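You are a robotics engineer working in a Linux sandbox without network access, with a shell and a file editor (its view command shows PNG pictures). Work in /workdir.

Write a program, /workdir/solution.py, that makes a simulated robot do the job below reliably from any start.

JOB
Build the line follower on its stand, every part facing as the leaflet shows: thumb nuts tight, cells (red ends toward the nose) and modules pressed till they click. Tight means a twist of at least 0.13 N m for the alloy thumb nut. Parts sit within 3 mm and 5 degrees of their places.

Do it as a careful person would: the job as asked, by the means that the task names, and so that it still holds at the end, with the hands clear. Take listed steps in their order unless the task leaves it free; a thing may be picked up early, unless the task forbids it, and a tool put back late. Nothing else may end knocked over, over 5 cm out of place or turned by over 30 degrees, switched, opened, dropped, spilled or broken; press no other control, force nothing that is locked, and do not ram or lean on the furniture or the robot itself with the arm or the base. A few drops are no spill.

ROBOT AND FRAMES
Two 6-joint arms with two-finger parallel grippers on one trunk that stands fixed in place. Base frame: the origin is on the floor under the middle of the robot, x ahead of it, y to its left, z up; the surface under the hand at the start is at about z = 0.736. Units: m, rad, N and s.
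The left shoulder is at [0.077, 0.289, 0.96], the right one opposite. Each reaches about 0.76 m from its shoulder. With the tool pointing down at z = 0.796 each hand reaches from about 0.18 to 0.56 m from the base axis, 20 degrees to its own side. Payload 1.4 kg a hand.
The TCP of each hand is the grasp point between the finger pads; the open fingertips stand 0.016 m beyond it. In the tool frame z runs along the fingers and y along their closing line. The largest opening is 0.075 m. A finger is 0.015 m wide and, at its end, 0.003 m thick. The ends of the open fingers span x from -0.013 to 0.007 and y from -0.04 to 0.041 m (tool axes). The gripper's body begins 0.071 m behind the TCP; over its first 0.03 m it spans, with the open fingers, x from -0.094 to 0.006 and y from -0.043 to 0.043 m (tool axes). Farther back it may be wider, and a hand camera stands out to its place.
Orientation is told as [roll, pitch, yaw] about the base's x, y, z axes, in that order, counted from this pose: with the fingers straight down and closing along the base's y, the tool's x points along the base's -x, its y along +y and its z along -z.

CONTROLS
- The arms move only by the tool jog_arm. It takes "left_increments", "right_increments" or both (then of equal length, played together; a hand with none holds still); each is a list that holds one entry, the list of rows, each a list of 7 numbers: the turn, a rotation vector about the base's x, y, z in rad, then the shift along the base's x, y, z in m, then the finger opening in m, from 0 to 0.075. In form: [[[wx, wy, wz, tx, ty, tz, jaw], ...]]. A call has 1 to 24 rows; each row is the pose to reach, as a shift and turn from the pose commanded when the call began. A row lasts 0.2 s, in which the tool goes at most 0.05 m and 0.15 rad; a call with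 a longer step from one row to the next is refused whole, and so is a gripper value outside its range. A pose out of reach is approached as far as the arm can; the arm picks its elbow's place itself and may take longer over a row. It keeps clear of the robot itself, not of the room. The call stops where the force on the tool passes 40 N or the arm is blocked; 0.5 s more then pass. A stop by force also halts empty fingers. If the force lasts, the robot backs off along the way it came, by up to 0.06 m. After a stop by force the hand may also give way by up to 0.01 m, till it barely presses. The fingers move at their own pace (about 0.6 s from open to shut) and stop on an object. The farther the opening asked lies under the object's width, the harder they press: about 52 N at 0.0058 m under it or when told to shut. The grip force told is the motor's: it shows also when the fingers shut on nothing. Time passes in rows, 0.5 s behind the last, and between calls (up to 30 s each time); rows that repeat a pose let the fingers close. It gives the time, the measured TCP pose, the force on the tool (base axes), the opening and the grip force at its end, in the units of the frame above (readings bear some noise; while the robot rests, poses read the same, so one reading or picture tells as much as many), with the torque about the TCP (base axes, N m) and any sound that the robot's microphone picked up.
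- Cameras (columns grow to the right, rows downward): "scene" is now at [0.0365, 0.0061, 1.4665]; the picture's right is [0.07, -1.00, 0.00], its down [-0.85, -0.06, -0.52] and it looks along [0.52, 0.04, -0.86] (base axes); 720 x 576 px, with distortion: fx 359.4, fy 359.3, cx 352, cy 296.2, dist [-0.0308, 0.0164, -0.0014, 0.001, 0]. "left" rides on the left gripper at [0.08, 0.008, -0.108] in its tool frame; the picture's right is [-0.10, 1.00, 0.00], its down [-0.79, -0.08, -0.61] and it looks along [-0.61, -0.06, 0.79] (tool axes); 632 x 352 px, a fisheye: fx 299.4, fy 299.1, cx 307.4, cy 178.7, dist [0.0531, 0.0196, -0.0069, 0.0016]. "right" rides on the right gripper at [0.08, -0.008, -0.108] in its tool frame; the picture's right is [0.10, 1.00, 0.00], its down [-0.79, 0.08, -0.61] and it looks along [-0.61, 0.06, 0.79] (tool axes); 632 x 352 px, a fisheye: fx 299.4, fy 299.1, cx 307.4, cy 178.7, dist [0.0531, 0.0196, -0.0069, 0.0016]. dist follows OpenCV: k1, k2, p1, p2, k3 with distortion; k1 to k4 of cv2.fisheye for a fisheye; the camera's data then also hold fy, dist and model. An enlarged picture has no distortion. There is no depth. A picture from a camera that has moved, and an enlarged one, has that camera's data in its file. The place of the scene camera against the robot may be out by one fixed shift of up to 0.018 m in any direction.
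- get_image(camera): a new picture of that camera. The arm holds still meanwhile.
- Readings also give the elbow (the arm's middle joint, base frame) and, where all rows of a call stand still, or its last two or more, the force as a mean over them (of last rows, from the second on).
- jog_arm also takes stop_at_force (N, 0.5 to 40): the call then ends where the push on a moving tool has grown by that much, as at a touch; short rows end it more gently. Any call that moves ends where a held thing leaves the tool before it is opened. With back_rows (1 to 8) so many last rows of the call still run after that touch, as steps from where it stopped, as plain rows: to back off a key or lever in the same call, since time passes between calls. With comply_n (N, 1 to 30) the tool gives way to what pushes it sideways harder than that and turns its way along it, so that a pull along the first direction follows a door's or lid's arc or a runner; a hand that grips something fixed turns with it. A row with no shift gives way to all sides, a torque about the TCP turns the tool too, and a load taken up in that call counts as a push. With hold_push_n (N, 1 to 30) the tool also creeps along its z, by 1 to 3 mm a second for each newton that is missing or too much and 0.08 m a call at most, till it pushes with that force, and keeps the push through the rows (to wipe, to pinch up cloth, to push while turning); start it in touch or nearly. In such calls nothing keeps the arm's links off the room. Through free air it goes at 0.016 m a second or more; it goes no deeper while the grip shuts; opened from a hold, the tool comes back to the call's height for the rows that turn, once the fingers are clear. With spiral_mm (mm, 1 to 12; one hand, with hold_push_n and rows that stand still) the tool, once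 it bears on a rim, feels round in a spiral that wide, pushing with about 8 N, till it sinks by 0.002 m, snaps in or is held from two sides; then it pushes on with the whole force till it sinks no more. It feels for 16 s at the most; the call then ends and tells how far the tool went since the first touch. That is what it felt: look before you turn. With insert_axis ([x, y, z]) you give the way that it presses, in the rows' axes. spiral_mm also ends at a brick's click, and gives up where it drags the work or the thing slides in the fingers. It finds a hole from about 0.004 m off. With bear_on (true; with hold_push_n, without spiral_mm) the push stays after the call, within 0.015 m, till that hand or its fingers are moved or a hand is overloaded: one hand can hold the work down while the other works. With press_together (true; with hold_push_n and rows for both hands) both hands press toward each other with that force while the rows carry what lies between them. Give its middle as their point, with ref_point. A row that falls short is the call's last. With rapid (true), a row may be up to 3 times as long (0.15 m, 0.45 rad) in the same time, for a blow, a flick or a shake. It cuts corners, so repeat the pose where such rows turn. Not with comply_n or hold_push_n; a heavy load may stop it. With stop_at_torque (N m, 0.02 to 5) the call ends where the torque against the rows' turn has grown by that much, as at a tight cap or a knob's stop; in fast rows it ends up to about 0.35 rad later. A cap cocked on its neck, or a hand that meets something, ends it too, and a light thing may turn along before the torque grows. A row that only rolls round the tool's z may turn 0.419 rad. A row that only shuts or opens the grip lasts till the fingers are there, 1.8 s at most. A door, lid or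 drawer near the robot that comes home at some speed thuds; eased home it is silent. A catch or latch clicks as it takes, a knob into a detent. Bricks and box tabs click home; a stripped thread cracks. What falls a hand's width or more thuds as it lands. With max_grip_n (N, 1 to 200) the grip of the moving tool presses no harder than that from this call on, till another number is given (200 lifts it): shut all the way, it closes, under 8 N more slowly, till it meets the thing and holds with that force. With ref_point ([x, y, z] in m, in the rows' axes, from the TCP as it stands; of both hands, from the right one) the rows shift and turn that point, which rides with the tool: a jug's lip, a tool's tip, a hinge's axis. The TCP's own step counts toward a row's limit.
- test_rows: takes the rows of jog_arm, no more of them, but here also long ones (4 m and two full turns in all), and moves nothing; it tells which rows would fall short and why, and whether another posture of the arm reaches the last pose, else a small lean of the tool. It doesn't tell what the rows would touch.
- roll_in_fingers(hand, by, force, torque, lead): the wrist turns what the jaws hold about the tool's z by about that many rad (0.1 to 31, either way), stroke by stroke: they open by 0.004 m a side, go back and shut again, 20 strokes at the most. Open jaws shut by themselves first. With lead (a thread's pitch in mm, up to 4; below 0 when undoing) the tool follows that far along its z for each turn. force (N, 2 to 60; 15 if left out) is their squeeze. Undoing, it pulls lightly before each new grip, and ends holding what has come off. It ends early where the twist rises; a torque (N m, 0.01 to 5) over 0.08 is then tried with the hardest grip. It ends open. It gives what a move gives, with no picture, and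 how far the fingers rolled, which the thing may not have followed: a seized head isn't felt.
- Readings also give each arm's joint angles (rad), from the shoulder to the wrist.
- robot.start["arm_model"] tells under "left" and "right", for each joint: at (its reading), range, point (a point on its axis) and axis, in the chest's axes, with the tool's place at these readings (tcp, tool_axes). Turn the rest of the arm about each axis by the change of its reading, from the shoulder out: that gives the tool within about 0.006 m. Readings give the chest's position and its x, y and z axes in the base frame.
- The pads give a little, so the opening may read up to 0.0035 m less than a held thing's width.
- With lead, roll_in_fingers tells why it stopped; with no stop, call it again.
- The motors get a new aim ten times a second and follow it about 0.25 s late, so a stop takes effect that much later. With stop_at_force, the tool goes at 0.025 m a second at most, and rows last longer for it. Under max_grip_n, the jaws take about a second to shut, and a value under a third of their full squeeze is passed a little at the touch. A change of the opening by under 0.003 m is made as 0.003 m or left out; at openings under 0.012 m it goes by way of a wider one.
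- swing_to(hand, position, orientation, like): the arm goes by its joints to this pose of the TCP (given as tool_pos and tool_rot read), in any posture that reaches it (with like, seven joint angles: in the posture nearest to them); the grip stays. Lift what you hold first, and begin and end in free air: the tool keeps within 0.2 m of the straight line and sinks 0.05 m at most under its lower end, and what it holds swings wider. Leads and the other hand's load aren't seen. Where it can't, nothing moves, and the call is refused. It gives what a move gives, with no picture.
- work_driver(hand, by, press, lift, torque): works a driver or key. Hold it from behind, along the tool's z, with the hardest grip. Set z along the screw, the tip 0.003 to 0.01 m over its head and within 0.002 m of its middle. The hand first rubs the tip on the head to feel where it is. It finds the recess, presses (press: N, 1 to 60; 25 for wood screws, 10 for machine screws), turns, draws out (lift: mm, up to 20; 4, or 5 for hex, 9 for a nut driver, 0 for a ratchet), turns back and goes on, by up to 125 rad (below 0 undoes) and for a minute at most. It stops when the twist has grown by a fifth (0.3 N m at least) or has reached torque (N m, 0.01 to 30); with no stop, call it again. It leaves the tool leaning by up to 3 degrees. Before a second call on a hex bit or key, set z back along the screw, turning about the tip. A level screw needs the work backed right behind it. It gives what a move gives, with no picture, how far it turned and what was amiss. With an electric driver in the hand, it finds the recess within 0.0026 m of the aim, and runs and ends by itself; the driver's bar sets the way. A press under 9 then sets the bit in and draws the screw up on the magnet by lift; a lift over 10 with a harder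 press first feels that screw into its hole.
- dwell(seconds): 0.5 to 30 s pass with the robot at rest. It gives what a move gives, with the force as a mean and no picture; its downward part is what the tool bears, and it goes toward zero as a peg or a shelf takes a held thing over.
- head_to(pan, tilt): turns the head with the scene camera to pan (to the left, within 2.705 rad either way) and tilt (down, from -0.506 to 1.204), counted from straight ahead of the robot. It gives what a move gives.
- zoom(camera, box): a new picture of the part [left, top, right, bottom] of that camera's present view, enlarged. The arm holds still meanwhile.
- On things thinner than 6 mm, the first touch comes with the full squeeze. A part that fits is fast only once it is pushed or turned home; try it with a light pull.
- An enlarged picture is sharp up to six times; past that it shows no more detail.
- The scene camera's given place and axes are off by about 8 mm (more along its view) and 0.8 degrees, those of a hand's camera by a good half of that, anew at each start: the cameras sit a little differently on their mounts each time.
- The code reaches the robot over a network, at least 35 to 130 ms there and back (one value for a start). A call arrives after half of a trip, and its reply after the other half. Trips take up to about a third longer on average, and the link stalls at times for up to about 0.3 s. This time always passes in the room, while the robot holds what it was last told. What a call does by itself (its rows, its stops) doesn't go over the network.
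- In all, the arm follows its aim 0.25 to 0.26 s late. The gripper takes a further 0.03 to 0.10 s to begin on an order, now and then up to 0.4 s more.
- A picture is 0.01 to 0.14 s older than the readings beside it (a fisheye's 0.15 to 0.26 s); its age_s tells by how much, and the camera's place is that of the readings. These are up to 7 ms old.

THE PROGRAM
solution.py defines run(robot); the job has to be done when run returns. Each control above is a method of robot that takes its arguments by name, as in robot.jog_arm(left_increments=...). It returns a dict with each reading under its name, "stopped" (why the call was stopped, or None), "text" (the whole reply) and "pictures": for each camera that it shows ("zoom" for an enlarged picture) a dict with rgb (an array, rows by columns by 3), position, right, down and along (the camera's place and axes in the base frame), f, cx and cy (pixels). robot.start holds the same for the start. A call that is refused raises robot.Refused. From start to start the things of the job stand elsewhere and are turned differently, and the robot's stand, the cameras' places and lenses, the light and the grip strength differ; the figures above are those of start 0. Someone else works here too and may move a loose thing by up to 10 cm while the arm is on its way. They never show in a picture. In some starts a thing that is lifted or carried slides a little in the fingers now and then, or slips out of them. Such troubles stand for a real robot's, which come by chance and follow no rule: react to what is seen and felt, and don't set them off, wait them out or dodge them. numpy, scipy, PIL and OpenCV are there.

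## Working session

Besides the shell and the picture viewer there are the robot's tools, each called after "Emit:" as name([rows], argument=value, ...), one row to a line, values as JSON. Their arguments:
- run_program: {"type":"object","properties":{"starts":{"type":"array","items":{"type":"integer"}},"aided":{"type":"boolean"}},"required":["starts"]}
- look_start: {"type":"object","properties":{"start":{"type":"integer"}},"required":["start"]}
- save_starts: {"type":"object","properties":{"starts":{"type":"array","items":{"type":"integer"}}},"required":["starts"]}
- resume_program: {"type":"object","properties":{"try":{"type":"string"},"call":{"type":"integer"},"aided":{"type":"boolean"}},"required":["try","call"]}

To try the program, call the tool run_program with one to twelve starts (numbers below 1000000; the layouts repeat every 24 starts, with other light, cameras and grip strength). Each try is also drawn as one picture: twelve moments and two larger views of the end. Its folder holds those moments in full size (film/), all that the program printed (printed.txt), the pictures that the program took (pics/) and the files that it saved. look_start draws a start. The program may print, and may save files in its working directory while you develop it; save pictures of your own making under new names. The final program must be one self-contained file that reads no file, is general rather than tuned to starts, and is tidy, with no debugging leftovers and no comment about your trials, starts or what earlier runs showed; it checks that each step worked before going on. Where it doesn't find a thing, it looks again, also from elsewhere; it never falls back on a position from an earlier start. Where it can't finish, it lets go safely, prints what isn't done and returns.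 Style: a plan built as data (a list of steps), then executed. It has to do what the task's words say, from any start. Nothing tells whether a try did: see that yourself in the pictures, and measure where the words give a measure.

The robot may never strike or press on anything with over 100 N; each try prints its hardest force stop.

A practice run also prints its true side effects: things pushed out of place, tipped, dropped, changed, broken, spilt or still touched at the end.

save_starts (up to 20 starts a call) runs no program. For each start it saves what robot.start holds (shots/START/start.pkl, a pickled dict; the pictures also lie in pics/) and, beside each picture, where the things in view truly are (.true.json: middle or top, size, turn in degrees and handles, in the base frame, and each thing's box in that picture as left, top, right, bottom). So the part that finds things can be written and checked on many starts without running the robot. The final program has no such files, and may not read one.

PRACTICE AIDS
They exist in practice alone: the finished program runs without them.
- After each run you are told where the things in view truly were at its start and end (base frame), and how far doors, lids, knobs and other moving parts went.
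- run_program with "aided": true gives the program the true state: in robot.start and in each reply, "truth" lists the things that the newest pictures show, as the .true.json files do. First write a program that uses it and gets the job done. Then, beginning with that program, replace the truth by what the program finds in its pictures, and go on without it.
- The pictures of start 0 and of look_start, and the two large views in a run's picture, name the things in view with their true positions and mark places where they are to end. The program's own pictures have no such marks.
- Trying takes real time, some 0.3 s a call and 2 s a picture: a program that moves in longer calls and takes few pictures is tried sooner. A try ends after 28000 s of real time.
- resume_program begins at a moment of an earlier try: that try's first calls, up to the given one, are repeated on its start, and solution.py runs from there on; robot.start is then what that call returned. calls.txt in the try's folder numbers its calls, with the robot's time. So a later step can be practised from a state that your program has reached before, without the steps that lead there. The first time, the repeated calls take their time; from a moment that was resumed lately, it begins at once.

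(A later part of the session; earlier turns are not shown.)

```bash
cd /workdir/dev; ./L 049_start57 150 | awk '/^\[116/,/^\[165/' | grep -v "look" | cut -c1-135; ./K 049_start57 1 2 | tail -22 | grep -vE "found|gripped" | cut -c1-120; ./M 049_start57 2 600 136 160
```

```text
[116 290s] held 0.88 [0.33 -0. 0.44 0.27 0. 0.17]
[116 290s] stop 0.48 True [114. 41.16 36.5] tilt 0.0 along [-0.01 0.35 -0.94] 75.0
[117 295s] travel right 16 to [115.99 68.07 73.38] miss [-1.12 -0.34 0. 1.92 -1.47 -12.28] None
[118 295s] held 0.86 [-0.11 -0.06 0.02 0. 0.01 -0.04]
[119 295s] held 0.86 [0.06 0.04 -0. 0.01 -0.04 0.05]
[119 295s] line up [0.91 0.12 0.6 -5.24 2.97 -1.3] [0.46 0.06 0.3 -2.67 2.22 -0.65]
[120 295s] held 0.86 [-0.02 0. 0.01 0.01 0. 0.01]
[120 295s] line up [0.97 0.07 0.66 -5.29 2.97 -1.26] [0.49 0.04 0.33 -2.69 2.21 -0.63]
[121 295s] held 0.86 [0.02 -0. -0.01 -0. -0. 0.]
[121 295s] line up [0.99 0.09 0.67 -5.3 2.97 -1.24] [0.5 0.05 0.34 -2.7 2.2 -0.62]
[122 297s] nudge [8.5 0. 0. -18.35 0. -1.76] [8.53 -1.41 0.93 -8.36 0. 0.] 
[123 298s] nudge [0. 4.01 0. -11.42 0. -2.26] [0. 7.13 -0.56 -14.52 0. -1.84] 
[123 298s] lined [0.04 -0.06 0.04 0.12 -0.52 0.67]
[124 300s] dipped [-1.05 -0.15 -0.08 0.28 1.87 19.] gate 26 [2.76 -8.51 -0.82]
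[126 301s] held 0.89 [-0.04 0. 0.02 0.02 -0. -0.04]
[126 301s] line up [0.15 0.18 -0.31 1.26 0.55 2.16] [0.15 0.06 -0.31 1.81 -0.22 1.08]
[127 303s] nudge [0. -4.24 0. 0. 5.38 -4.56] [0. -0.18 2.4 -1.32 3.87 0.] 
[128 304s] nudge [0. -5.28 0. 0. 2.66 -2.62] [0. -0.14 -0.2 0.17 0. -1.44] 
[129 306s] nudge [0. -5.05 0. 0. 3.06 0.] [0. -3.92 -1.86 0.64 7.46 0.26] 
[130 307s] nudge [0. 0. 0. 0. -6.19 -4.09] [0. -1.89 -0.14 -1.32 -9.28 -4.16] 
[131 308s] nudge [0. 0. 0. 0. 0. -5.08] [0. 0.07 -0.21 0.14 0.16 -0.72] 
[132 309s] nudge [0. 0. 0. 0. 0. -4.17] [0. -0.02 0.02 -0. 0. -0.33] 
[133 310s] nudge [0. 0. 0. 0. 0. -3.84] [0. 0.02 -0.02 0.02 0.07 -1.57] 
[134 312s] nudge [0. 0. 0. 0. 0. -2.23] [0. -0.71 0.68 0.01 0. -0.25] 
[134 312s] lined [-0.31 0.11 -0.7 0.67 -0.95 -0.51]
[135 313s] dipped [-0.14 -0.47 0.71 -0.19 0.26 7.04] gate 7.5 [0.99 -2.41 2.99]
[136 313s] held 0.89 [-0.01 0.04 -0.01 -0.02 0.01 -0.04]
[136 313s] seen [-0.11 -0.48 0.84 -0.12 0.44 8.2]
[138 317s] held 0.88 [0.03 0.07 -0.01 0.01 -0. 0.01]
[138 317s] rubbed [0.47 0.11 -0.09 -0.54 1.56 7.72]
[140 322s] held 0.87 [0.03 0.22 0. 0.01 0. 0.01]
[140 322s] rubbed [0.23 -0.27 -0.33 -0.87 2.09 7.85]
[142 325s] nudge [0. 13.66 0. 6.97 0. -2.5] [0. 14.95 6.02 1.68 0.09 -7.87] 
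[143 325s] held 0.87 [-0.04 -0.02 0.01 -0.01 0. 0.02]
[143 325s] line up [0.48 0.63 -0.17 -0.62 0.48 1.2] [0.48 0.21 -0.17 -0.65 0.23 0.6]
[143 325s] lined [0.48 0.21 -0.17 -0.65 0.23 0.6]
[144 327s] dipped [-0.71 -0.72 0.17 0.4 1.28 8.12] gate 7.5 [0.91 0.59 2.1]
[145 327s] held 0.88 [-0.03 0.01 0.01 -0.01 0.02 -0.04]
[145 327s] seen [-0.69 -0.69 0.18 0.4 1.02 8.7]
[147 332s] held 0.88 [0.01 0.01 -0. 0.01 -0.03 0.04]
[147 332s] rubbed [0.57 -0.17 -0.2 0.11 2.29 7.58]
[149 336s] held 0.87 [0.01 0.25 0.02 0.01 0.01 -0.03]
[149 336s] rubbed [0.35 -0.21 -0.32 -0.58 2. 7.81]
[151 339s] nudge [0. 8.97 0. 14.65 -3.47 -2.03] [0. 20.6 0.88 11.75 -4.86 -3.81] 
[152 339s] held 0.89 [0. -0.02 -0.01 0.01 -0.01 -0.03]
[152 339s] line up [1.1 0.5 -0.08 -0.36 0.76 4.84] [1.1 0.17 -0.08 0.08 -1.43 2.42]
[153 341s] nudge [0. -10.29 0. 0. -4.45 -6.73] [0. -0.94 -3.38 1.95 -1.42 -5.5] BLOCKED
[154 342s] nudge [0. -7.62 0. 0. -4.4 -3.84] [0. -1.14 -0.52 0.91 -0.09 -0.87] 
[155 343s] nudge [0. -6.25 0. 0. -3.03 0.] [0. -5.91 -0.41 -0.53 -0.16 0.] 
[156 344s] nudge [0. 0. 0. 0. -4.44 -3.39] [0. -0.4 0.86 -0.42 -3.55 -5.36] 
[157 346s] nudge [0. 0. 0. 0. 0. 3.48] [0. -0.4 1.18 -0.7 -0.16 0.] 
[158 347s] nudge [0. 0. 0. 0. 0. 3.38] [0. 0.04 0.23 0.16 0. 0.] 
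[158 347s] lined [0.66 0.1 -0.81 0.08 -0.95 -0.01]
[159 348s] dipped [-1.21 -0.47 0.81 0.7 -1.51 6.15] gate 7.5 [2.06 -7.81 -0.52]
[160 348s] held 0.88 [-0.03 -0.05 -0. 0. 0.01 0.01]
[160 348s] seen [-1.17 -0.34 0.94 0.37 -1.09 6.41]
[162 353s] held 0.88 [0.02 0.13 0.01 -0. 0. 0.]
[162 353s] rubbed [0.6 0.19 -0.35 -0.5 0.61 8.13]
[164 357s] held 0.88 [-0.18 0.01 -0.09 0.31 0.01 0.45]
[164 357s] rubbed [0.72 -0.03 -0.25 -1.17 2.48 7.9]
[166 360s] nudge [0. 17.1 0. 19.17 -2.87 -1.69] [0. 26.71 -17.37 38.29 -0.3 0.] 
[167 360s] held 0.87 [0.02 -0.03 -0.01 -0.02 -0.01 0.01]
[167 360s] line up [0.95 0.54 0.2 -0.59 0.88 -0.63] [0.95 0.18 0.2 -0.8 2.15 -0.32]
[168 362s] nudge [0. 0. 0. -5.04 -1.84 0.] [0. 0.93 -15.1 -0.23 -0.39 0.] 
[169 363s] nudge [0. 7.36 0. 7.36 0. 1.65] [0. -1.02 -1.57 8.13 0. 0.] BLOCKED
[170 364s] nudge [0. 9.15 0. 0. -2.45 -2.34] [0. -1.01 1.58 -0.49 -5.74 -2.36] BLOCKED
[170 364s] lined [0.57 0.05 -0.04 0.62 0.51 -2.54]
[171 366s] dipped [-1.2 -0.35 0.03 -1.36 0.82 9.88] gate 7.5 [0.38 -4.1 0.09]
[172 366s] held 0.87 [-0.03 -0.01 0.01 0.04 -0. -0.03]
[172 366s] seen [-1.21 -0.32 0.04 -1.29 0.49 10.12]
[174 370s] held 0.86 [0.01 0.28 0. -0.03 0.02 -0.01]
[174 370s] rubbed [1. 0.36 -0.22 -2.32 4.36 12.22]
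[176 375s] held 0.88 [0.01 0.12 -0. 0.01 -0. -0.01]
[176 375s] rubbed [1.44 0.26 -0.44 -1.2 5.02 13.44]
[178 377s] held 0.88 [0.02 -0.01 0. 0.01 -0.02 -0.02]
[178 377s] line up [-0.82 -0.24 -0.06 1.04 -2.07 -5.79] [-0.82 -0.08 -0.06 0.67 -0.61 -2.9]
[179 377s] held 0.88 [0.01 0. -0.01 0.01 0.02 0.01]
[179 377s] line up [-0.85 -0.23 -0.06 1.04 -2.06 -5.82] [-0.85 -0.08 -0.06 0.66 -0.58 -2.91]
[180 377s] held 0.88 [-0.01 -0. 0.01 -0.01 -0.02 -0.01]
[180 377s] line up [-0.84 -0.24 -0.06 1.04 -2.07 -5.8] [-0.84 -0.08 -0.06 0.66 -0.6 -2.9]
[181 379s] nudge [0. 11.86 0. 0. 0. -4.75] [0. 2.92 -2.73 0.85 1.24 -5.09] BLOCKED
[182 380s] nudge [0. 10.4 0. 0. -4.13 -5.13] [0. 1.76 1.09 -0.8 -2.22 -3.9] BLOCKED
[182 380s] lined [-0.66 -0.02 -0.56 0.13 -1.14 -1.97]
[183 382s] dipped [0.2 -0.08 0.56 0.47 1.46 10.54] gate 7.5 [-1.11 -1.2 0.2]
[184 382s] held 0.88 [-0.01 -0. -0.02 0.03 0.02 -0.01]
[184 382s] seen [0.16 -0.04 0.62 0.36 1.05 11.04]
[186 386s] held 0.87 [-0.02 0.17 0.02 0.02 -0.03 -0.02]
[186 386s] rubbed [0.56 0.26 -0.37 -1.72 3.09 9.66]
[188 391s] held 0.89 [-0.01 0.37 0.03 0.01 0.02 0.02]
[188 391s] rubbed [0.51 0.2 -0.39 -0.45 3.39 10.46]
[189 391s] held 0.89 [-0.03 -0.01 0.01 -0.01 0.01 -0.02]
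[189 391s] line up [-0.49 -0.22 0.38 -0.29 -0.45 -0.01] [-0.49 -0.07 0.38 -0.36 -0.88 -0.01]
[189 391s] lined [-0.49 -0.07 0.38 -0.36 -0.88 -0.01]
[190 393s] dipped [0.4 0.18 -0.38 -0.4 3.34 9.72] gate 7.5 [1.08 -3.51 0.69]
[191 393s] held 0.89 [0. -0.01 -0.01 -0. 0. 0.01]
[191 393s] seen [0.46 0.19 -0.39 -0.42 3.3 9.96]
[193 397s] held 0.88 [0.01 0.25 -0.01 0.02 -0.02 0.]
[193 397s] rubbed [0.71 0.15 -0.24 -1.98 3.29 10.09]
[195 402s] held 0.89 [0. 0.12 -0.01 0. 0.02 -0.04]
[195 402s] rubbed [0.66 0.16 -0.41 -0.64 2.02 9.71]
[195 402s] TROUBLE the drive unit does not go into its seat
[195 402s] stop 8.31 False [-240. -210. 8.9] tilt 16.8 along [-0.62 0.08 -0.78] 75.0
[196 429s] travel right 19 to [-256.72 -205.04 34.41] miss [-0.69 -1.03 -0.09 4.59 -1.57 -8.83] None
[197 429s] held 0.94 [0.09 -0.28 -0.05 -0.05 0.05 -0.25]
[198 431s] put down [-0.24 -0.28 0. 1.33 -1.19 1.46] [4.58 -3.73 2.49]
[201 435s] start drive unit 3.51 right width 60.0 75.0 skew 0.0 along [-0.59 0.08 -0.81] tip [0. -63.47 -8.33] 1
[202 437s] travel right 5 to [-256.79 -202.8 43.3] miss [-0.51 -0.65 -0.19 2.77 -0.56 -8.9] None
[204 437s] study [-238.71 -211.15 8.9] [('driv', 16, 3587, 2680, 0.85), ('driv', 16, 3587, 2680, 0.85), ('driv', 85, 3587, 2680, 0.85),
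[204 437s] found off by [0.04 0.13 -4.17 2.71 5.8 0.98]
[204 437s] start drive unit 3.52 right width 60.0 75.0 skew 0.0 along [-0.58 0.12 -0.8] tip [0. -63.47 -8.33] 1
[205 441s] travel right 7 to [-254.42 -197.64 44.65] miss [-0.35 -0.57 0.06 2.26 -1.14 -8.53] None
[207 441s] study [-236.56 -206.88 9.83] [('driv', 16, 3501, 2690, 0.88), ('driv', 16, 3501, 2690, 0.88), ('driv', 85, 3500, 2693, 0.81)
[207 441s] found off by [-0. -0.03 -0.02 0.62 0.26 -0.02]
[208 444s] at grip [0.02 0.11 -0.14 0.11 1.26 -1.44]
[209 446s] nudge [2.04 -3.53 0. 5.03 0. 0.] [0.17 0.54 -7.36 23.12 0. 0.] 
[210 447s] nudge [1.95 0. 0. -12.42 0. 0.] [0.17 -0.46 1.6 -2.17 0. 0.] 
[211 448s] nudge [1.78 0. 0. -12.2 0. 0.] [2.18 0.36 -4.32 -0.32 0. -0.34] 
[211 448s] settled [-0.27 -0.44 0.01 0.66 -0.64 -0.45] [3.69 -2.12 -0.41]
[212 450s] gripped 58.9 of 60.0 50.9
[214 451s] held 0.89 [-0.15 -0.06 0.03 0.29 -0.12 0.2]
[214 451s] stop 1.44 True [114. 41.16 36.5] tilt 20.0 along [-0.32 0.34 -0.89] 75.0
[215 456s] travel right 16 to [116.87 68.7 81.45] miss [-0.38 -0.31 -0.11 0.62 -0.97 -3.13] None
[216 456s] held 0.87 [0.11 -0.04 -0.02 -0.02 0.02 0.02]
[218 458s] held 0.85 [-0.08 0.01 0.04 -0. -0.05 0.03]
[218 458s] line up [-0.02 0.03 -0.28 2.82 0.76 1.92] [-0.01 0.02 -0.14 1.46 0.15 0.96]
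[219 460s] nudge [-6.48 -3.41 0. 0. -4.3 -1.59] [-4.23 -0.71 -2.03 2.26 0.92 -2.6] 
[219 460s] lined [-0.05 0.06 -0.08 0.25 -0.24 0.59]
[220 461s] dipped [-0.68 -0.24 0.16 -0.23 1.98 20.69] gate 26 [1.47 -5.31 -0.22]
[222 463s] held 0.85 [0.05 0.02 -0.01 0.04 -0.01 -0.02]
[222 463s] line up [-0.16 0.14 0.06 -0.5 -0.04 1.2] [-0.16 0.05 0.06 -0.55 -0.84 0.6]
[222 463s] lined [-0.16 0.05 0.06 -0.55 -0.84 0.6]
[223 465s] dipped [-0. -0.16 -0.06 0.38 0.37 6.69] gate 7.5 [0.77 -6.31 1.88]
[224 465s] held 0.87 [-0.02 0.13 0. 0. 0. -0.01]
[224 465s] seen [-0.14 -0.12 -0.03 0.37 0.43 8.07]
[226 469s] held 0.86 [0.01 0.08 0.02 0.03 -0.01 -0.03]
[226 469s] rubbed [0.89 0.13 -0.26 -0.95 4.15 7.25]
[228 474s] held 0.86 [-0.02 0.49 -0.06 0.03 0. 0.01]
[228 474s] rubbed [0.52 0.2 -0.22 -0.49 4.87 7.55]
[230 477s] nudge [0. 6.89 0. 24.66 -5.53 -2.27] [0. 6.19 2.82 21.05 -4.3 -2.65] 
[231 477s] held 0.87 [0.02 -0.02 -0.01 -0.01 0.02 0.02]
[231 477s] line up [0.58 -0.21 -0.03 -0.06 -0.27 -0.4] [0.58 -0.07 -0.03 -0.09 -0.3 -0.2]
[231 477s] lined [0.58 -0.07 -0.03 -0.09 -0.3 -0.2]
[232 479s] dipped [-0.9 0.16 0.04 -0.45 1.55 8.31] gate 7.5 [1.07 -5.71 1.58]
[233 479s] held 0.86 [-0.01 0.02 -0. -0.01 -0.01 -0.02]
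[233 479s] seen [-0.89 0.17 0.08 -0.36 1.34 8.73]
[235 483s] held 0.86 [-0.01 0.03 0.01 0.02 -0. -0.01]
[235 483s] rubbed [1.05 0.01 -0.29 -0.94 5.29 7.23]
[237 488s] held 0.86 [-0. 0.21 -0.02 0.03 -0. -0.02]
[237 488s] rubbed [0.9 0.14 -0.48 -0.95 5.23 7.26]
[239 490s] nudge [0. 2.65 0. 34. -2.75 -6.59] [0. 1.92 0.43 28.33 -3.67 -9.17] 
[240 490s] held 0.87 [0.02 -0.03 -0. -0.03 -0.01 0.02]
[240 490s] line up [0.27 0.09 -0.07 0.32 -1.18 -1.22] [0.27 0.03 -0.07 0.33 -1.59 -0.61]
[241 492s] nudge [-6.04 4.12 0. 0. -21.17 -3.76] [-6.79 14. -8.91 6.09 -17.56 -1.93] 
[242 494s] nudge [-4.48 -3.26 0. 0. -22.68 -4.22] [-4.39 -0.1 -2.08 1.86 -19.97 -5.62] 
[243 495s] nudge [0. -2.17 0. 0. -2.94 0.] [0. -1.5 -0.05 -0.46 0. 0.1] 
[244 496s] nudge [0. 0. 0. 0. -3.31 0.] [0. -0.89 -3.59 -0.47 -1.39 0.] 
[245 497s] nudge [5.71 0. 0. 8.33 19.98 2.73] [7.85 -0.13 -4.11 16.87 23.24 0.] 
[246 498s] nudge [8.85 -2.97 0. 0. 33.08 3.16] [8.74 0.75 -2.42 2.63 35.78 4.92] 
[247 500s] nudge [0. -2.63 0. 0. 0. 2.87] [0. -1.35 -0.66 0.17 0.75 2.37] 
[247 500s] lined [0.97 0.44 0.09 -0.45 -0.27 0.03]
[248 501s] dipped [-1.19 -1.35 -0.09 0.69 -0.93 8.93] gate 7.5 [0.38 -2.91 1.19]
[249 501s] held 0.87 [-0.01 -0.04 0.01 0. 0. 0.02]
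[249 501s] seen [-1.18 -1.31 -0.08 -0.19 -1.18 8.37]
[251 505s] held 0.87 [0.02 0.27 -0.01 0. -0. -0.07]
[251 505s] rubbed [0.72 0.24 -0.03 -1.4 4.1 10.02]
[253 510s] held 0.85 [-0.09 1.55 -0.13 0.13 0.01 -0.04]
[253 510s] rubbed [-0.15 0.27 0.3 -2.35 4.82 10.86]
[254 512s] nudge [0. -2.71 0. 20.02 4.68 -3.31] [0. 0.44 -4.69 20.31 2.92 -5.] 
[255 512s] held 0.85 [0.05 -0.01 -0.02 -0.01 -0. 0.02]
[255 512s] line up [0.83 0.3 -0.54 0.12 -0.85 -0.05] [0.83 0.1 -0.54 0.15 -1.67 -0.02]
[256 514s] nudge [-4.99 0. 0. 0. -17.38 0.] [-4.04 0.7 0.6 -2.15 -14.22 0.] 
[257 515s] nudge [-4.4 0. 0. 0. -14.74 0.] [-4.74 0.08 0.17 0.43 -16.52 -0.41] 
[258 516s] nudge [0. 0. 0. 0. 0. -0.85] [0. 0.05 0.46 0.02 0.06 0.] 
[259 517s] nudge [0. 0. 0. 0. 2.34 2.84] [0. 0.53 -0.93 -0.55 0.66 0.36] 
[260 518s] nudge [0. 0. 0. 0. 0. 0.81] [0. -0.59 0.44 0.36 1.28 4.12] 
[261 520s] nudge [0. 0. 0. 0. 0. -1.72] [0. 0.13 -5.59 2.01 0. 0.] 
[262 521s] nudge [8.55 0. 0. 8.08 29.33 0.] [8.27 -0.49 1.83 5.75 30.53 0.] 
[263 522s] nudge [0. 0. 0. 0. -2.9 -1.89] [0. 0.21 -0.33 0.93 -6.21 0.] 
[263 522s] lined [1.16 0.01 -0.41 0.82 0.43 -0.38]
[264 524s] dipped [-1.55 -0.09 0.41 -1.01 -0.37 8.5] gate 7.5 [0.96 -7.31 1.18]
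[265 524s] held 0.87 [-0.02 -0.05 0.02 0. 0. 0.03]
[265 524s] seen [-1.49 0.01 0.48 -2.02 -0.22 10.8]
[267 528s] held 0.87 [-0.02 0.27 -0.01 0. 0.01 -0.06]
[267 528s] rubbed [1.37 0.34 -0.11 -1.87 5.91 11.09]
[269 533s] held 0.86 [-0.02 0.95 -0.1 0.07 -0.02 -0.05]
[269 533s] rubbed [0.35 0.06 0.21 -1.49 5.33 10.64]
[270 535s] nudge [0. -2.65 0. 20.81 5.45 -3.47] [0. -4.18 -3.26 13.35 8.23 -3.21] 
[271 536s] nudge [0. 2.47 0. 11.45 0. 1.91] [0. 1.14 1.5 5.77 0. 3.08] 
[272 536s] held 0.86 [-0. -0. -0. 0.02 0.03 0.01]
[272 536s] line up [0.42 0.47 0.04 0.19 -0.74 -1.56] [0.42 0.16 0.04 0.13 -0.49 -0.78]
[272 536s] lined [0.42 0.16 0.04 0.13 -0.49 -0.78]
[273 538s] dipped [-0.88 -0.55 -0.04 0.32 0.7 8.16] gate 7.5 [1.27 -4.51 0.89]
[274 538s] held 0.86 [0.01 -0.02 0. -0.02 -0.01 0.03]
[274 538s] seen [-0.86 -0.57 -0.05 0.33 0.59 8.68]
[276 542s] held 0.87 [-0.01 0.1 -0.01 0.02 -0. -0.01]
[276 542s] rubbed [1.02 0.47 -0.01 -0.98 3.83 10.58]
[278 547s] held 0.85 [-0.02 1.05 -0.12 0.08 0. -0.06]
[278 547s] rubbed [0.21 0.29 0.32 -0.74 5.37 9.19]
[279 549s] nudge [0. -3.97 0. 13.28 0. 5.41] [-0.29 0.51 -2.46 18.93 0.67 0.95] 
[280 549s] held 0.86 [-0.03 -0.02 0.02 -0.01 -0.01 0.01]
[280 549s] line up [0.7 -0.18 -0.24 -0.54 1.04 2.08] [0.7 -0.06 -0.24 -0.54 0.76 1.04]
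[281 550s] nudge [5.45 -6.14 0. 0. 16.05 0.] [2.93 -1.74 -1.81 0.27 15.61 0.] 
[282 552s] nudge [0. -2.57 0. 0. -8.03 0.] [0. -1.08 0.75 0.07 -4.85 0.] 
[282 552s] lined [0.41 0.11 -0.12 -0.63 -0.15 0.49]
[283 553s] dipped [-0.5 -0.23 0.18 -0.85 3.06 7.34] gate 7.5 [-0.62 -4.3 1.59]
[284 553s] held 0.86 [0.02 0.02 -0. -0.01 -0. -0.02]
[284 553s] seen [-0.56 -0.2 0.23 -1.1 2.74 8.37]
[286 558s] held 0.87 [-0.01 0.23 -0.02 0.03 0. 0.01]
[286 558s] rubbed [1.02 0.32 -0.04 -2.34 5.77 10.98]
[288 562s] held 0.86 [-0.02 1.01 -0.13 0.09 0. -0.09]
[288 562s] rubbed [0.08 0.17 0.21 -1.03 3.29 10.02]
[288 562s] TROUBLE the drive unit does not go into its seat
[288 562s] stop 8.77 False [-240. -210. 8.9] tilt 16.8 along [-0.53 -0.41 -0.74] 75.0
[289 590s] travel right 19 to [-252.47 -227.71 36.81] miss [-0.56 -0.9 0.04 2.72 -1.6 -5.1] None
[290 590s] held 0.87 [-0.01 -0.4 0.12 -0.14 0.01 0.05]
[291 592s] put down [-0.4 -0.64 0.04 1.64 -0.7 1.43] [-1.48 2.7 2.91]
[294 596s] start drive unit 4.33 right width 60.0 75.0 skew 0.0 along [-0.56 -0.45 -0.69] tip [0. -64.88 -7.86] 1
[295 598s] travel right 5 to [-250.22 -230.8 47.96] miss [-0.04 -0.6 -0.03 1.43 -2.8 -3.25] None
[297 598s] study [-238.45 -210.65 8.9] [('driv', 16, 3430, 2677, 0.93), ('driv', 16, 3430, 2677, 0.93), ('driv', 85, 3447, 2681, 0.92)]
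[297 598s] found off by [-0.02 0.04 4.18 3.99 -4.35 0.78]
[297 598s] start drive unit 4.33 right width 60.0 75.0 skew 0.0 along [-0.53 -0.49 -0.69] tip [0. -64.88 -7.86] 1
[298 602s] travel right 7 to [-244.51 -233.98 48.37] miss [0.01 -0.77 -0.14 3.01 -1.76 -3.62] None
[300 602s] study [-235.63 -213.95 9.67] [('driv', 16, 3593, 2671, 0.93), ('driv', 16, 3593, 2671, 0.93), ('driv', 85, 3598, 2672, 0.93)
< truncated lines 224-688 >
...4.63 0.] 
[774 1501s] nudge [0. -3.37 0. 0. -2.29 0.] [0. -0.99 -0.23 1.66 -0.09 0.21] 
[775 1502s] nudge [0. -2.58 0. 0. -2.08 1.84] [0. 0.11 0.03 -0.15 0. 2.99] 
[776 1503s] nudge [0. -2.62 0. 0. -1.94 0.] [0. -0.14 -0.1 0.09 0. 0.16] 
[776 1503s] settled [-0.2 -0.54 -0.21 0.34 -0.18 -0.8] [0.6 0.51 -2.4]
[777 1504s] gripped 19.1 of 20.0 51.3
[779 1506s] held 0.67 [-0.21 0.99 0.27 0.58 -0.04 0.1]
[779 1506s] stop 4.21 True [10.58 0.47 68.5] tilt 0.0 along [0. 0.36 -0.93] 30.0
[780 1509s] travel right 11 to [10.98 -2.44 98.09] miss [0.07 -0.04 -0.17 0.48 1.4 0.64] None
[781 1509s] held 0.77 [0.04 -0.08 0. 0.04 0.01 -0.02]
[783 1512s] held 0.72 [-0.01 0.47 -0.09 -0.03 -0.04 0.01]
[783 1512s] line up [0.25 0.19 -0.18 0.44 0.52 0.67] [0.21 0.16 -0.15 1.19 0.51 0.34]
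[784 1514s] nudge [0. 0. 0. 0. 3.98 2.77] [0. 1.34 -1.55 0.76 2.49 4.9] 
[784 1514s] lined [0.17 0.18 0.11 0.98 0.01 0.44]
[785 1515s] dipped [-0.65 -0.48 -0.13 -0. -0.34 2.29] gate 4 [1.79 -1.72 1.19]
[786 1515s] held 0.7 [-0.06 -0.12 0.05 -0.04 0.01 0.02]
[786 1515s] seen [-0.37 -0.45 -0.06 0.36 -0.71 2.56]
[787 1517s] down [0.16 -0.07 0.18 -0.32 -0.05 1.87] [-4.96 6.44 -0.36]
[788 1519s] pressed 19 0 [-0.01 -0.18 0.18 -0.2 -0.27 1.13] [-2.37 3.11 2.02]
[789 1519s] held 0.68 [0.13 0.03 -0.1 -0.01 -0.02 -0.05]
[789 1519s] seen [0.03 -0.28 0.2 -0. -0.3 1.5]
[790 1523s] SOUND heard: snap None
[790 1523s] pressed 26 1 [-0.09 -0.35 0.2 0.27 -0.77 -0.16] [3.26 -4.71 -1.93]
[791 1526s] pressed 31 1 [-0.17 -0.4 0.28 -0.01 -0.36 0.] [-3.27 3.41 1.52]
[794 1529s] located driver 0.92 [-0.28 0. 0.34 0.04 -0.07 0.07]
[794 1529s] TRUTH drive [10.8 0.6 68.5] y1 t0 chass [-0.2 -0.3 37.5] y-0 t0
[794 1529s] done 10 40 s 26 calls
[794 1529s] === STEP 11 controller
[794 1529s] start controller 5.06 right width 18.0 34.0 skew 0.0 along [0.27 -0.01 -0.96] tip [0. 0.77 4.26] 1
[795 1533s] travel right 13 to [411.18 -97.68 54.51] miss [0.24 -0.04 -0.16 -0.08 1.15 4.3] None
[797 1533s] study [414.52 -99.66 7.44] [('cont', 2, 1354, 636, 0.92), ('cont', 2, 1354, 636, 0.92), ('cont', 2, 1355, 638, 0.92), ('con
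[797 1533s] found off by [1. -2.14 -0.09 0.69 -0.75 -1.32]
[798 1538s] at grip [0.37 -0.12 -0.11 0.72 0.72 2.08]
[799 1539s] nudge [0. 5.58 0. 0. -1.9 0.] [0. 8.02 0.7 -0.49 0. 0.36] 
[800 1540s] nudge [0. -2.85 0. 0. -1.93 0.] [0. -0.59 -1.18 2. -0.03 0.] 
[800 1540s] settled [-0.06 0.07 -0.13 0.13 -0.64 -0.55] [0.21 1.81 -2.89]
[801 1542s] gripped 17.2 of 18.0 51.8
[803 1543s] held 0.71 [0.01 -0.04 0.2 0.24 -0.08 0.14]
[803 1543s] stop 3.77 True [41.58 -0.01 66.3] tilt 0.0 along [-0. 0.34 -0.94] 28.0
[804 1547s] travel right 12 to [38.49 -3.86 99.3] miss [0.09 0.08 0.59 -3. 0.07 1.53] None
[805 1547s] held 0.74 [0.13 0. -0.21 0.04 -0.01 -0.06]
[807 1549s] held 0.74 [-0.15 -0.01 0.19 -0.1 0.02 0.09]
[807 1549s] line up [-0.24 -0.15 0.01 -0.81 -0.77 0.41] [-0.2 -0.12 0.01 -1.68 -1.26 0.21]
[808 1551s] nudge [0. 0. 0. 0. -6.31 -5.54] [0. 0.91 -0.53 0.34 -6.73 -7.19] 
[808 1551s] lined [-0.03 -0.26 -0.42 0.12 -0.55 0.38]
[809 1552s] dipped [-0.7 -0.03 0.5 0.6 -0.7 1.46] gate 4 [1.59 -2.32 0.98]
[810 1552s] held 0.76 [-0. -0.02 -0.03 -0.01 -0.01 0.03]
[810 1552s] seen [-0.61 0.12 0.24 0.23 -0.97 1.85]
[811 1554s] down [-0.41 -0.15 0.14 0.09 -0.33 1.91] [-3.36 6.63 -0.56]
[812 1557s] pressed 19 0 [-0.65 -0.22 0.16 0.07 -0.63 1.24] [1.78 -2.71 -0.22]
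[813 1557s] held 0.76 [0.01 -0.02 0.02 -0. 0. -0.01]
[813 1557s] seen [-0.5 -0.15 0. 0.19 -0.38 1.8]
[814 1561s] SOUND heard: snap None
[814 1561s] pressed 26 1 [-0.67 -0.23 0. 0.25 -0.51 0.24] [-2.38 3.11 1.52]
[815 1564s] pressed 31 1 [-0.82 -0.24 0.02 0.2 -0.84 -0.06] [0.88 -3.3 -0.82]
[818 1566s] located controller 0.9 [-1.12 0.11 0.17 0.04 0.32 -0.32]
[818 1566s] TRUTH contr [41.8 0.4 66.5] y1 t0 chass [0.8 -0.3 37.5] y1 t0
[818 1566s] done 11 38 s 24 calls
[818 1566s] === STEP 12 range sensor
[818 1566s] start range sensor 18.93 right width 45.0 61.0 skew 0.0 along [-0.23 0.27 -0.94] tip [-0.46 0. 23.15] 145
[819 1576s] travel right 11 to [262.67 -153.47 45.18] miss [-0.2 -0.2 0.15 -1.95 -1.33 -0.24] None
[821 1576s] study [258.04 -136.87 5.51] [('rang', 110, 1262, 1201, 0.63), ('rang', 110, 1262, 1201, 0.63), ('rang', 110, 1262, 1200, 0.
[821 1576s] found off by [-4.97 -1.83 2.78 -0.11 -2.62 -1.39]
[822 1582s] at grip [0.21 -0.15 -0.07 0.2 0.09 1.41]
[823 1583s] nudge [0. 5. 0. -2.91 0. 0.] [0. 7.77 -0.52 1.68 0. -0.43] 
[824 1585s] nudge [0. -2.16 0. -4.2 -1.44 0.] [0. -7.89 -0.45 -2.25 -1.17 0.] 
[825 1586s] nudge [0. 5.44 0. 0. 0. 0.] [0. 2.91 0.06 -2.67 0. 0.] 
[826 1587s] nudge [0. 3.34 0. 0. 0. 0.] [0. -0.1 -0. 0.13 0. 0.] 
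[826 1587s] settled [0.3 -0.11 -0.04 0.15 0.71 0.85] [0.68 -3.01 1.18]
[827 1588s] gripped 44.1 of 45.0 52.3
[829 1590s] held 0.62 [-0.1 0.2 0.1 0.04 -0.03 0.13]
[829 1590s] stop 17.57 False [170. -220. -3.9] tilt 90.0 along [0.34 0. -0.94] 61.0
[830 1594s] travel right 16 to [172.31 -220.49 29.79] miss [-0.46 -0.12 -0.19 0.69 -0.44 -1.85] None
[831 1594s] held 0.66 [0.11 -0.39 -0.1 0.13 0.03 -0.14]
[832 1596s] put down [-0.02 0.25 0.07 -0.27 0.24 0.34] [0.7 -0.21 2.]
[834 1599s] start range sensor 13.52 right width 45.0 61.0 skew 0.0 along [-0.77 0. -0.64] tip [-0.08 0. 12.81] 145
[835 1602s] travel right 11 to [178.76 -221.28 35.79] miss [-0.72 0. -0.07 -0.59 -1.54 -0.62] None
[837 1602s] study [169.73 -219.74 -3.9] [('rang', 90, 801, 848, 0.9), ('rang', 90, 801, 848, 0.9)]
[837 1602s] found off by [-0.01 0.15 -0.19 0.4 -0.31 -0.34]
[838 1606s] at grip [-0.16 -0.14 0.17 -1.36 -0.65 0.13]
[839 1607s] nudge [-5.77 0. 0. 0. 0. -3.88] [-1.99 -0.56 0.01 3.41 -0.01 -5.06] 
[839 1607s] settled [-0.09 -0.13 0.24 -0.97 -0.89 0.31] [-1.6 -0.19 0.4]
[840 1608s] gripped 44.1 of 45.0 52.0
[842 1610s] held 0.88 [0.18 -0.3 0.01 0.28 0.03 0.1]
[842 1610s] stop 11.24 False [20. -220. 3.45] tilt 0.0 along [0.56 0.32 -0.76] 61.0
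[843 1614s] travel right 15 to [13.63 -226.16 26.06] miss [-0.62 -0.58 0.01 3.24 -0.69 -5.91] None
[844 1614s] held 0.79 [-0.15 -0.43 -0.03 -0.07 -0. -0.06]
[845 1616s] put down [-0.36 -0.21 -0.17 1.68 -0.18 -0.46] [4.5 -0.94 2.29]
[847 1619s] start range sensor 6.85 left width 12.9 28.9 skew 0.0 along [0.17 -0.3 -0.94] tip [-1.75 -10.23 15.46] 145
[848 1622s] travel right 14 to [306.9 -287.77 326.81] miss [0.48 -0.09 -0.1 -1.45 0.77 2.45] None
[850 1627s] travel left 16 to [16.83 -206.8 45.11] miss [0.05 -0.16 -0.14 1.63 -1.15 -3.39] None
[852 1627s] study [21.62 -220.08 3.45] [('rang', 0, 257, 510, 0.62), ('rang', 0, 257, 510, 0.62), ('rang', 0, 259, 511, 0.63), ('rang',
[852 1627s] found off by [-0.06 -0.14 0.3 -0.1 0.36 0.28]
[853 1631s] at grip [0.24 -0.26 -0.27 1.77 0.3 -2.29]
[854 1632s] nudge [0. -5.45 0. 9.71 -4.48 -4.22] [0. 1.2 4.35 16.46 -2.51 -7.34] 
[855 1633s] nudge [0. -8.98 0. -11.33 -1.89 0.] [0. -7.79 0.93 -11.78 0. 0.] 
[855 1633s] settled [0.16 0.1 0.12 -0.15 -0.65 -0.64] [0.7 1.62 -2.59]
[856 1634s] gripped 11.7 of 12.9 50.1
[858 1636s] held 0.69 [0.04 1.15 -0.19 0.21 0.1 0.01]
[858 1636s] stop 4.13 True [-78.2 0. 41.95] tilt 0.0 along [-0. 0.36 -0.93] 22.9
[859 1641s] travel left 19 to [-76.36 -17.34 72.15] miss [-0.11 -0.22 -0.82 3.39 -1.97 -3.8] None
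[860 1641s] held 0.65 [0.24 -0.84 0.04 -0.06 0.04 -0.01]
[862 1643s] held 0.62 [0.01 0.74 0.08 0.07 0. -0.01]
[862 1643s] line up [0.96 -0.33 0.32 0.09 -0.34 3.04] [0.8 -0.28 0.26 -0.97 -1.67 1.52]
[863 1645s] nudge [0. -6.72 0. 5.02 0. -5.69] [0. -4.32 -1.71 7.63 1.37 -1.55] 
[863 1645s] lined [0.89 -0.24 0.21 0.21 0.54 0.32]
[864 1646s] dipped [-1.62 0.61 -0.25 0.02 0.27 1.73] gate 4 [-4.71 -6.9 0.93]
[865 1646s] held 0.63 [0.22 -0.1 -0.02 -0.01 -0.04 0.03]
[865 1646s] seen [-1.48 0.37 -0.09 0.09 -0.07 1.48]
[865 1646s] down [-1.48 0.37 -0.09 0.09 -0.07 1.48] [-4.71 -6.9 0.93]
[866 1649s] SOUND heard: snap None
[866 1649s] pressed 19 1 [-1.56 0.29 -0.13 0.26 -0.54 -0.7] [0.7 0.89 1.01]
[867 1652s] pressed 26 1 [-1.75 0.39 -0.09 0.1 -0.86 -0.68] [-0.7 -1.52 1.79]
[870 1655s] located range sensor 0.7 [-2.36 -0.2 -0.21 0.12 0.53 -0.67]
[870 1655s] TRUTH range [-77.2 1.2 42.5] y-0 t0 chass [0.8 0.7 37.5] y-0 t0
[870 1655s] done 12 88 s 52 calls
[870 1655s] === STEP 13 far line sensor
[870 1655s] start line sensor 5.27 left width 24.0 40.0 skew 0.0 along [-0.5 0. -0.87] tip [3.37 -0. 5.47] 1
[871 1659s] travel left 13 to [-147.01 -209.5 37.38] miss [0.27 -0.26 0.12 -0.46 -0.29 0.05] None
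[873 1659s] study [-151.18 -209.22 -4.95] [('line', 0, 498, 385, 0.9), ('line', 0, 498, 385, 0.9), ('line', 0, 498, 385, 0.9)]
[873 1659s] found off by [-0.01 -0.02 1.12 0.07 1.53 0.23]
[874 1662s] at grip [0.33 -0.25 -0.07 0.52 0.32 -0.5]
[874 1662s] settled [0.33 -0.25 -0.07 0.52 0.32 -0.5] [-3.4 -3.61 1.97]
[875 1663s] gripped 23.0 of 24.0 52.4
[877 1664s] slide search 0.6 75.62 0.64 86.74 [0.02 -1.31 -0.01 -0.08 -0.02 0.09]
[877 1664s] held 0.6 [-0.01 0.24 0.06 -0.63 -0.02 -0.02]
[877 1664s] stop 2.89 True [-114.1 29. 33.55] tilt 0.0 along [0.49 0. -0.87] 40.0
[878 1670s] travel left 18 to [-119.17 33.3 66.63] miss [0.47 -0.48 0.2 -0.45 4.33 1.67] None
[879 1670s] held 0.77 [0.09 -0.83 -0.14 -0.05 0.06 0.02]
[881 1672s] held 0.84 [-0.03 -0.31 0.06 -0.03 -0.03 0.04]
[881 1672s] line up [0.18 -0.08 0.35 -0.58 1.3 -0.7] [0.15 -0.06 0.3 -1.19 2.18 -0.35]
[882 1674s] nudge [0. 0. 0. 0. -4.71 -17.19] [0. -2.32 4.02 -4.09 -6.51 -15.83] 
[882 1674s] lined [0.36 -0.34 -0.39 0.68 0.5 -0.07]
[883 1675s] dipped [-0.99 0.5 0.53 -0.7 -0.4 2.31] gate 4 [0. -1.92 2.58]
[884 1675s] held 0.79 [0.01 -0.02 -0.04 0. 0.06 -0.02]
[884 1675s] seen [-0.99 0.54 0.54 -0.21 -0.54 2.02]
[885 1677s] down [0.18 -0.03 0.09 0.24 0.59 1.44] [1.41 5.61 -2.16]
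[886 1680s] SOUND heard: snap None
[886 1680s] pressed 19 1 [-0.06 0.18 0.17 -0.25 0.26 -0.37] [-0.4 1.69 1.11]
[887 1684s] pressed 26 1 [-0.42 0.28 -0.04 -0.25 0.08 -0.36] [-0.8 2.2 0.62]
[890 1686s] located line sensor 0.94 [-0.36 0.38 0.04 0.11 -0.05 0.41]
[890 1686s] TRUTH line [-114. 29.4 33.5] y180 t0 chass [0.8 0.7 37.5] y-0 t0
[890 1686s] done 13 31 s 20 calls
[890 1686s] === STEP 14 near line sensor
[890 1686s] start line sensor 9.02 right width 16.0 32.0 skew 0.0 along [0.56 0.31 -0.77] tip [0. -2.45 4.83] 145
[891 1698s] travel left 14 to [-402.62 -287.76 337.59] miss [0.51 0.25 -0.05 -1.69 0.91 1.41] None
[893 1702s] travel right 14 to [383.86 110.93 41.62] miss [-0.41 0.03 -0.22 -0.5 -1.36 -5.47] None
[895 1702s] study [391.24 116.03 7.05] [('line', 0, 408, 237, 0.77), ('line', 0, 408, 237, 0.77), ('line', 0, 409, 238, 0.77), ('line',
[895 1702s] found off by [-0.06 0.15 -0.01 0.21 -0.13 -0.04]
[896 1705s] at grip [-0.13 0.04 0. -1.01 -0.71 -1.5]
[897 1706s] nudge [3.75 0. 0. 0. 19.92 15.78] [0.87 -0.28 -0.73 1.12 18.41 18.74] 
[898 1708s] nudge [2.29 0. 0. 0. 0. 0.] [1.81 -0.41 0.05 -0.14 0.22 0.] 
[898 1708s] settled [0.4 -0.58 -1.13 -0.03 -0.35 0.04] [0.01 1.2 0.2]
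[899 1709s] gripped 14.8 of 16.0 51.6
[901 1710s] held 0.63 [-0.07 0.26 0.07 0.41 -0.04 0.04]
[901 1710s] stop 7.28 False [20. -210. -4.95] tilt 0.0 along [-0.57 0.33 -0.76] 32.0
[902 1715s] travel right 18 to [28.99 -216.51 22.27] miss [-0.69 -0.43 -0.31 2.26 -2.56 -2.92] None
[903 1715s] held 0.73 [0.03 -0.47 -0.02 -0.07 0.02 -0.02]
[904 1718s] put down [0.14 0.06 -0.11 -0.68 0.88 -0.2] [1.7 -1.52 3.79]
[906 1720s] start line sensor 2.82 left width 16.0 32.0 skew 0.0 along [0.15 -0.09 -0.98] tip [0. -4.92 4.2] 145
[907 1724s] travel right 14 to [309.12 -287.42 326.38] miss [0.32 -0.22 0. 0.54 0.73 2.01] None
[909 1729s] travel left 17 to [10.23 -205.27 35.83] miss [0. 0.16 0.13 -2.44 0.02 -2.13] None
[911 1729s] study [19.33 -209.14 -4.95] [('line', 0, 525, 324, 0.81), ('line', 0, 525, 324, 0.81), ('line', 0, 526, 325, 0.81)]
[911 1729s] found off by [0.17 0.18 -0.24 0.07 0.28 0.05]
[912 1732s] at grip [-0.1 -0.05 0.22 -0.48 0.31 1.2]
[913 1733s] nudge [0. 2.52 0. 0. 3.68 10.72] [0. 0.74 -0.84 0.38 4.39 9.99] 
[914 1734s] nudge [0. 2.26 0. 0. 0. 0.] [0. 5.15 0.22 -0.4 -0.53 0.] 
[915 1735s] nudge [0. -2.97 0. 0. 0. 0.] [0. -6.66 0.89 -1.6 1.2 -0.08] 
[916 1736s] nudge [0. 3.29 0. 0. -1.56 -2.1] [0. -1.75 7.22 -4.37 -2.15 -6.02] 
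[916 1736s] settled [-0.16 -0.21 -0.01 -0.73 -0.37 0.58] [1.2 0.48 1.7]
[917 1738s] gripped 14.8 of 16.0 52.0
[919 1739s] slide search 0.58 64.15 0.59 64.42 [0.01 -0.38 0.02 -0.59 -0.05 0.89]
[919 1739s] held 0.58 [-0.07 1.06 -0.01 0.42 0.01 0.11]
[919 1739s] stop 1.09 True [-114.1 -29. 33.55] tilt 0.0 along [0. 0.2 -0.98] 32.0
[920 1743s] travel left 14 to [-114.7 -36.84 61.39] miss [-0.44 0.29 0.18 -0.59 -0.15 -4.75] None
[921 1743s] held 0.72 [0.09 0.34 -0.06 -0.02 0.03 -0.06]
[923 1745s] held 0.69 [-0.04 -0.1 0.14 0.05 -0.02 0.03]
[923 1745s] line up [0.04 -0.06 0.01 0.14 -0.14 0.31] [0.04 -0.05 0.01 0.19 -0.34 0.15]
[923 1745s] lined [0.04 -0.05 0.01 0.19 -0.34 0.15]
[924 1747s] dipped [-0.71 0.35 -0.02 -0.5 -0.43 1.9] gate 4 [-2.5 -4.53 3.56]
[925 1747s] held 0.71 [0.12 -0.07 -0.07 0. -0.02 -0.01]
[925 1747s] seen [-0.73 0.24 0.1 -0.3 -0.96 1.84]
[926 1749s] down [-0.08 -0.22 -0.01 0.64 0.14 0.21] [4.31 8.41 -1.83]
[927 1752s] SOUND heard: snap None
[927 1752s] pressed 19 1 [-0.23 -0.17 -0.01 0.45 -0.4 -0.59] [2.81 3.58 2.13]
[928 1754s] pressed 26 1 [-0.25 -0.17 0.01 0.47 -0.45 -0.33] [-0.51 -2.09 -1.52]
[931 1757s] located line sensor 0.89 [-0.43 0.14 0.17 0.07 0.39 -0.57]
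[931 1757s] TRUTH line [-114. 29.4 33.5] y180 t0 line [-113.4 -28.6 33.5] y181 t0 chass [-0.2 0.7 37.5] y-0 t0
[931 1757s] done 14 71 s 41 calls
[933 1762s] travel left 13 to [-401.79 -288.55 337.48] miss [0.43 0.09 0.17 -0.77 0.31 1.16] None
[935 1764s] travel right 1 to [307.56 -288.12 324.64] miss [0.11 0.28 0.12 -1.01 0.03 0.26] None
[886 1680s] SOUND heard: snap None
[886 1680s] pressed 19 1 [-0.06 0.18 0.17 -0.25 0.26 -0.37] [-0.4 1.69 1.11]
[887 1684s] pressed 26 1 [-0.42 0.28 -0.04 -0.25 0.08 -0.36] [-0.8 2.2 0.62]
[890 1686s] TRUTH line [-114. 29.4 33.5] y180 t0 chass [0.8 0.7 37.5] y-0 t0
[890 1686s] done 13 31 s 20 calls
[890 1686s] === STEP 14 near line sensor
[890 1686s] start line sensor 9.02 right width 16.0 32.0 skew 0.0 along [0.56 0.31 -0.77] tip [0. -2.45 4.83] 145
[901 1710s] stop 7.28 False [20. -210. -4.95] tilt 0.0 along [-0.57 0.33 -0.76] 32.0
[904 1718s] put down [0.14 0.06 -0.11 -0.68 0.88 -0.2] [1.7 -1.52 3.79]
[906 1720s] start line sensor 2.82 left width 16.0 32.0 skew 0.0 along [0.15 -0.09 -0.98] tip [0. -4.92 4.2] 145
[919 1739s] slide search 0.58 64.15 0.59 64.42 [0.01 -0.38 0.02 -0.59 -0.05 0.89]
[919 1739s] stop 1.09 True [-114.1 -29. 33.55] tilt 0.0 along [0. 0.2 -0.98] 32.0
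[924 1747s] dipped [-0.71 0.35 -0.02 -0.5 -0.43 1.9] gate 4 [-2.5 -4.53 3.56]
[927 1752s] SOUND heard: snap None
[927 1752s] pressed 19 1 [-0.23 -0.17 -0.01 0.45 -0.4 -0.59] [2.81 3.58 2.13]
[928 1754s] pressed 26 1 [-0.25 -0.17 0.01 0.47 -0.45 -0.33] [-0.51 -2.09 -1.52]
[931 1757s] TRUTH line [-114. 29.4 33.5] y180 t0 line [-113.4 -28.6 33.5] y181 t0 chass [-0.2 0.7 37.5] y-0 t0
[931 1757s] done 14 71 s 41 calls
```

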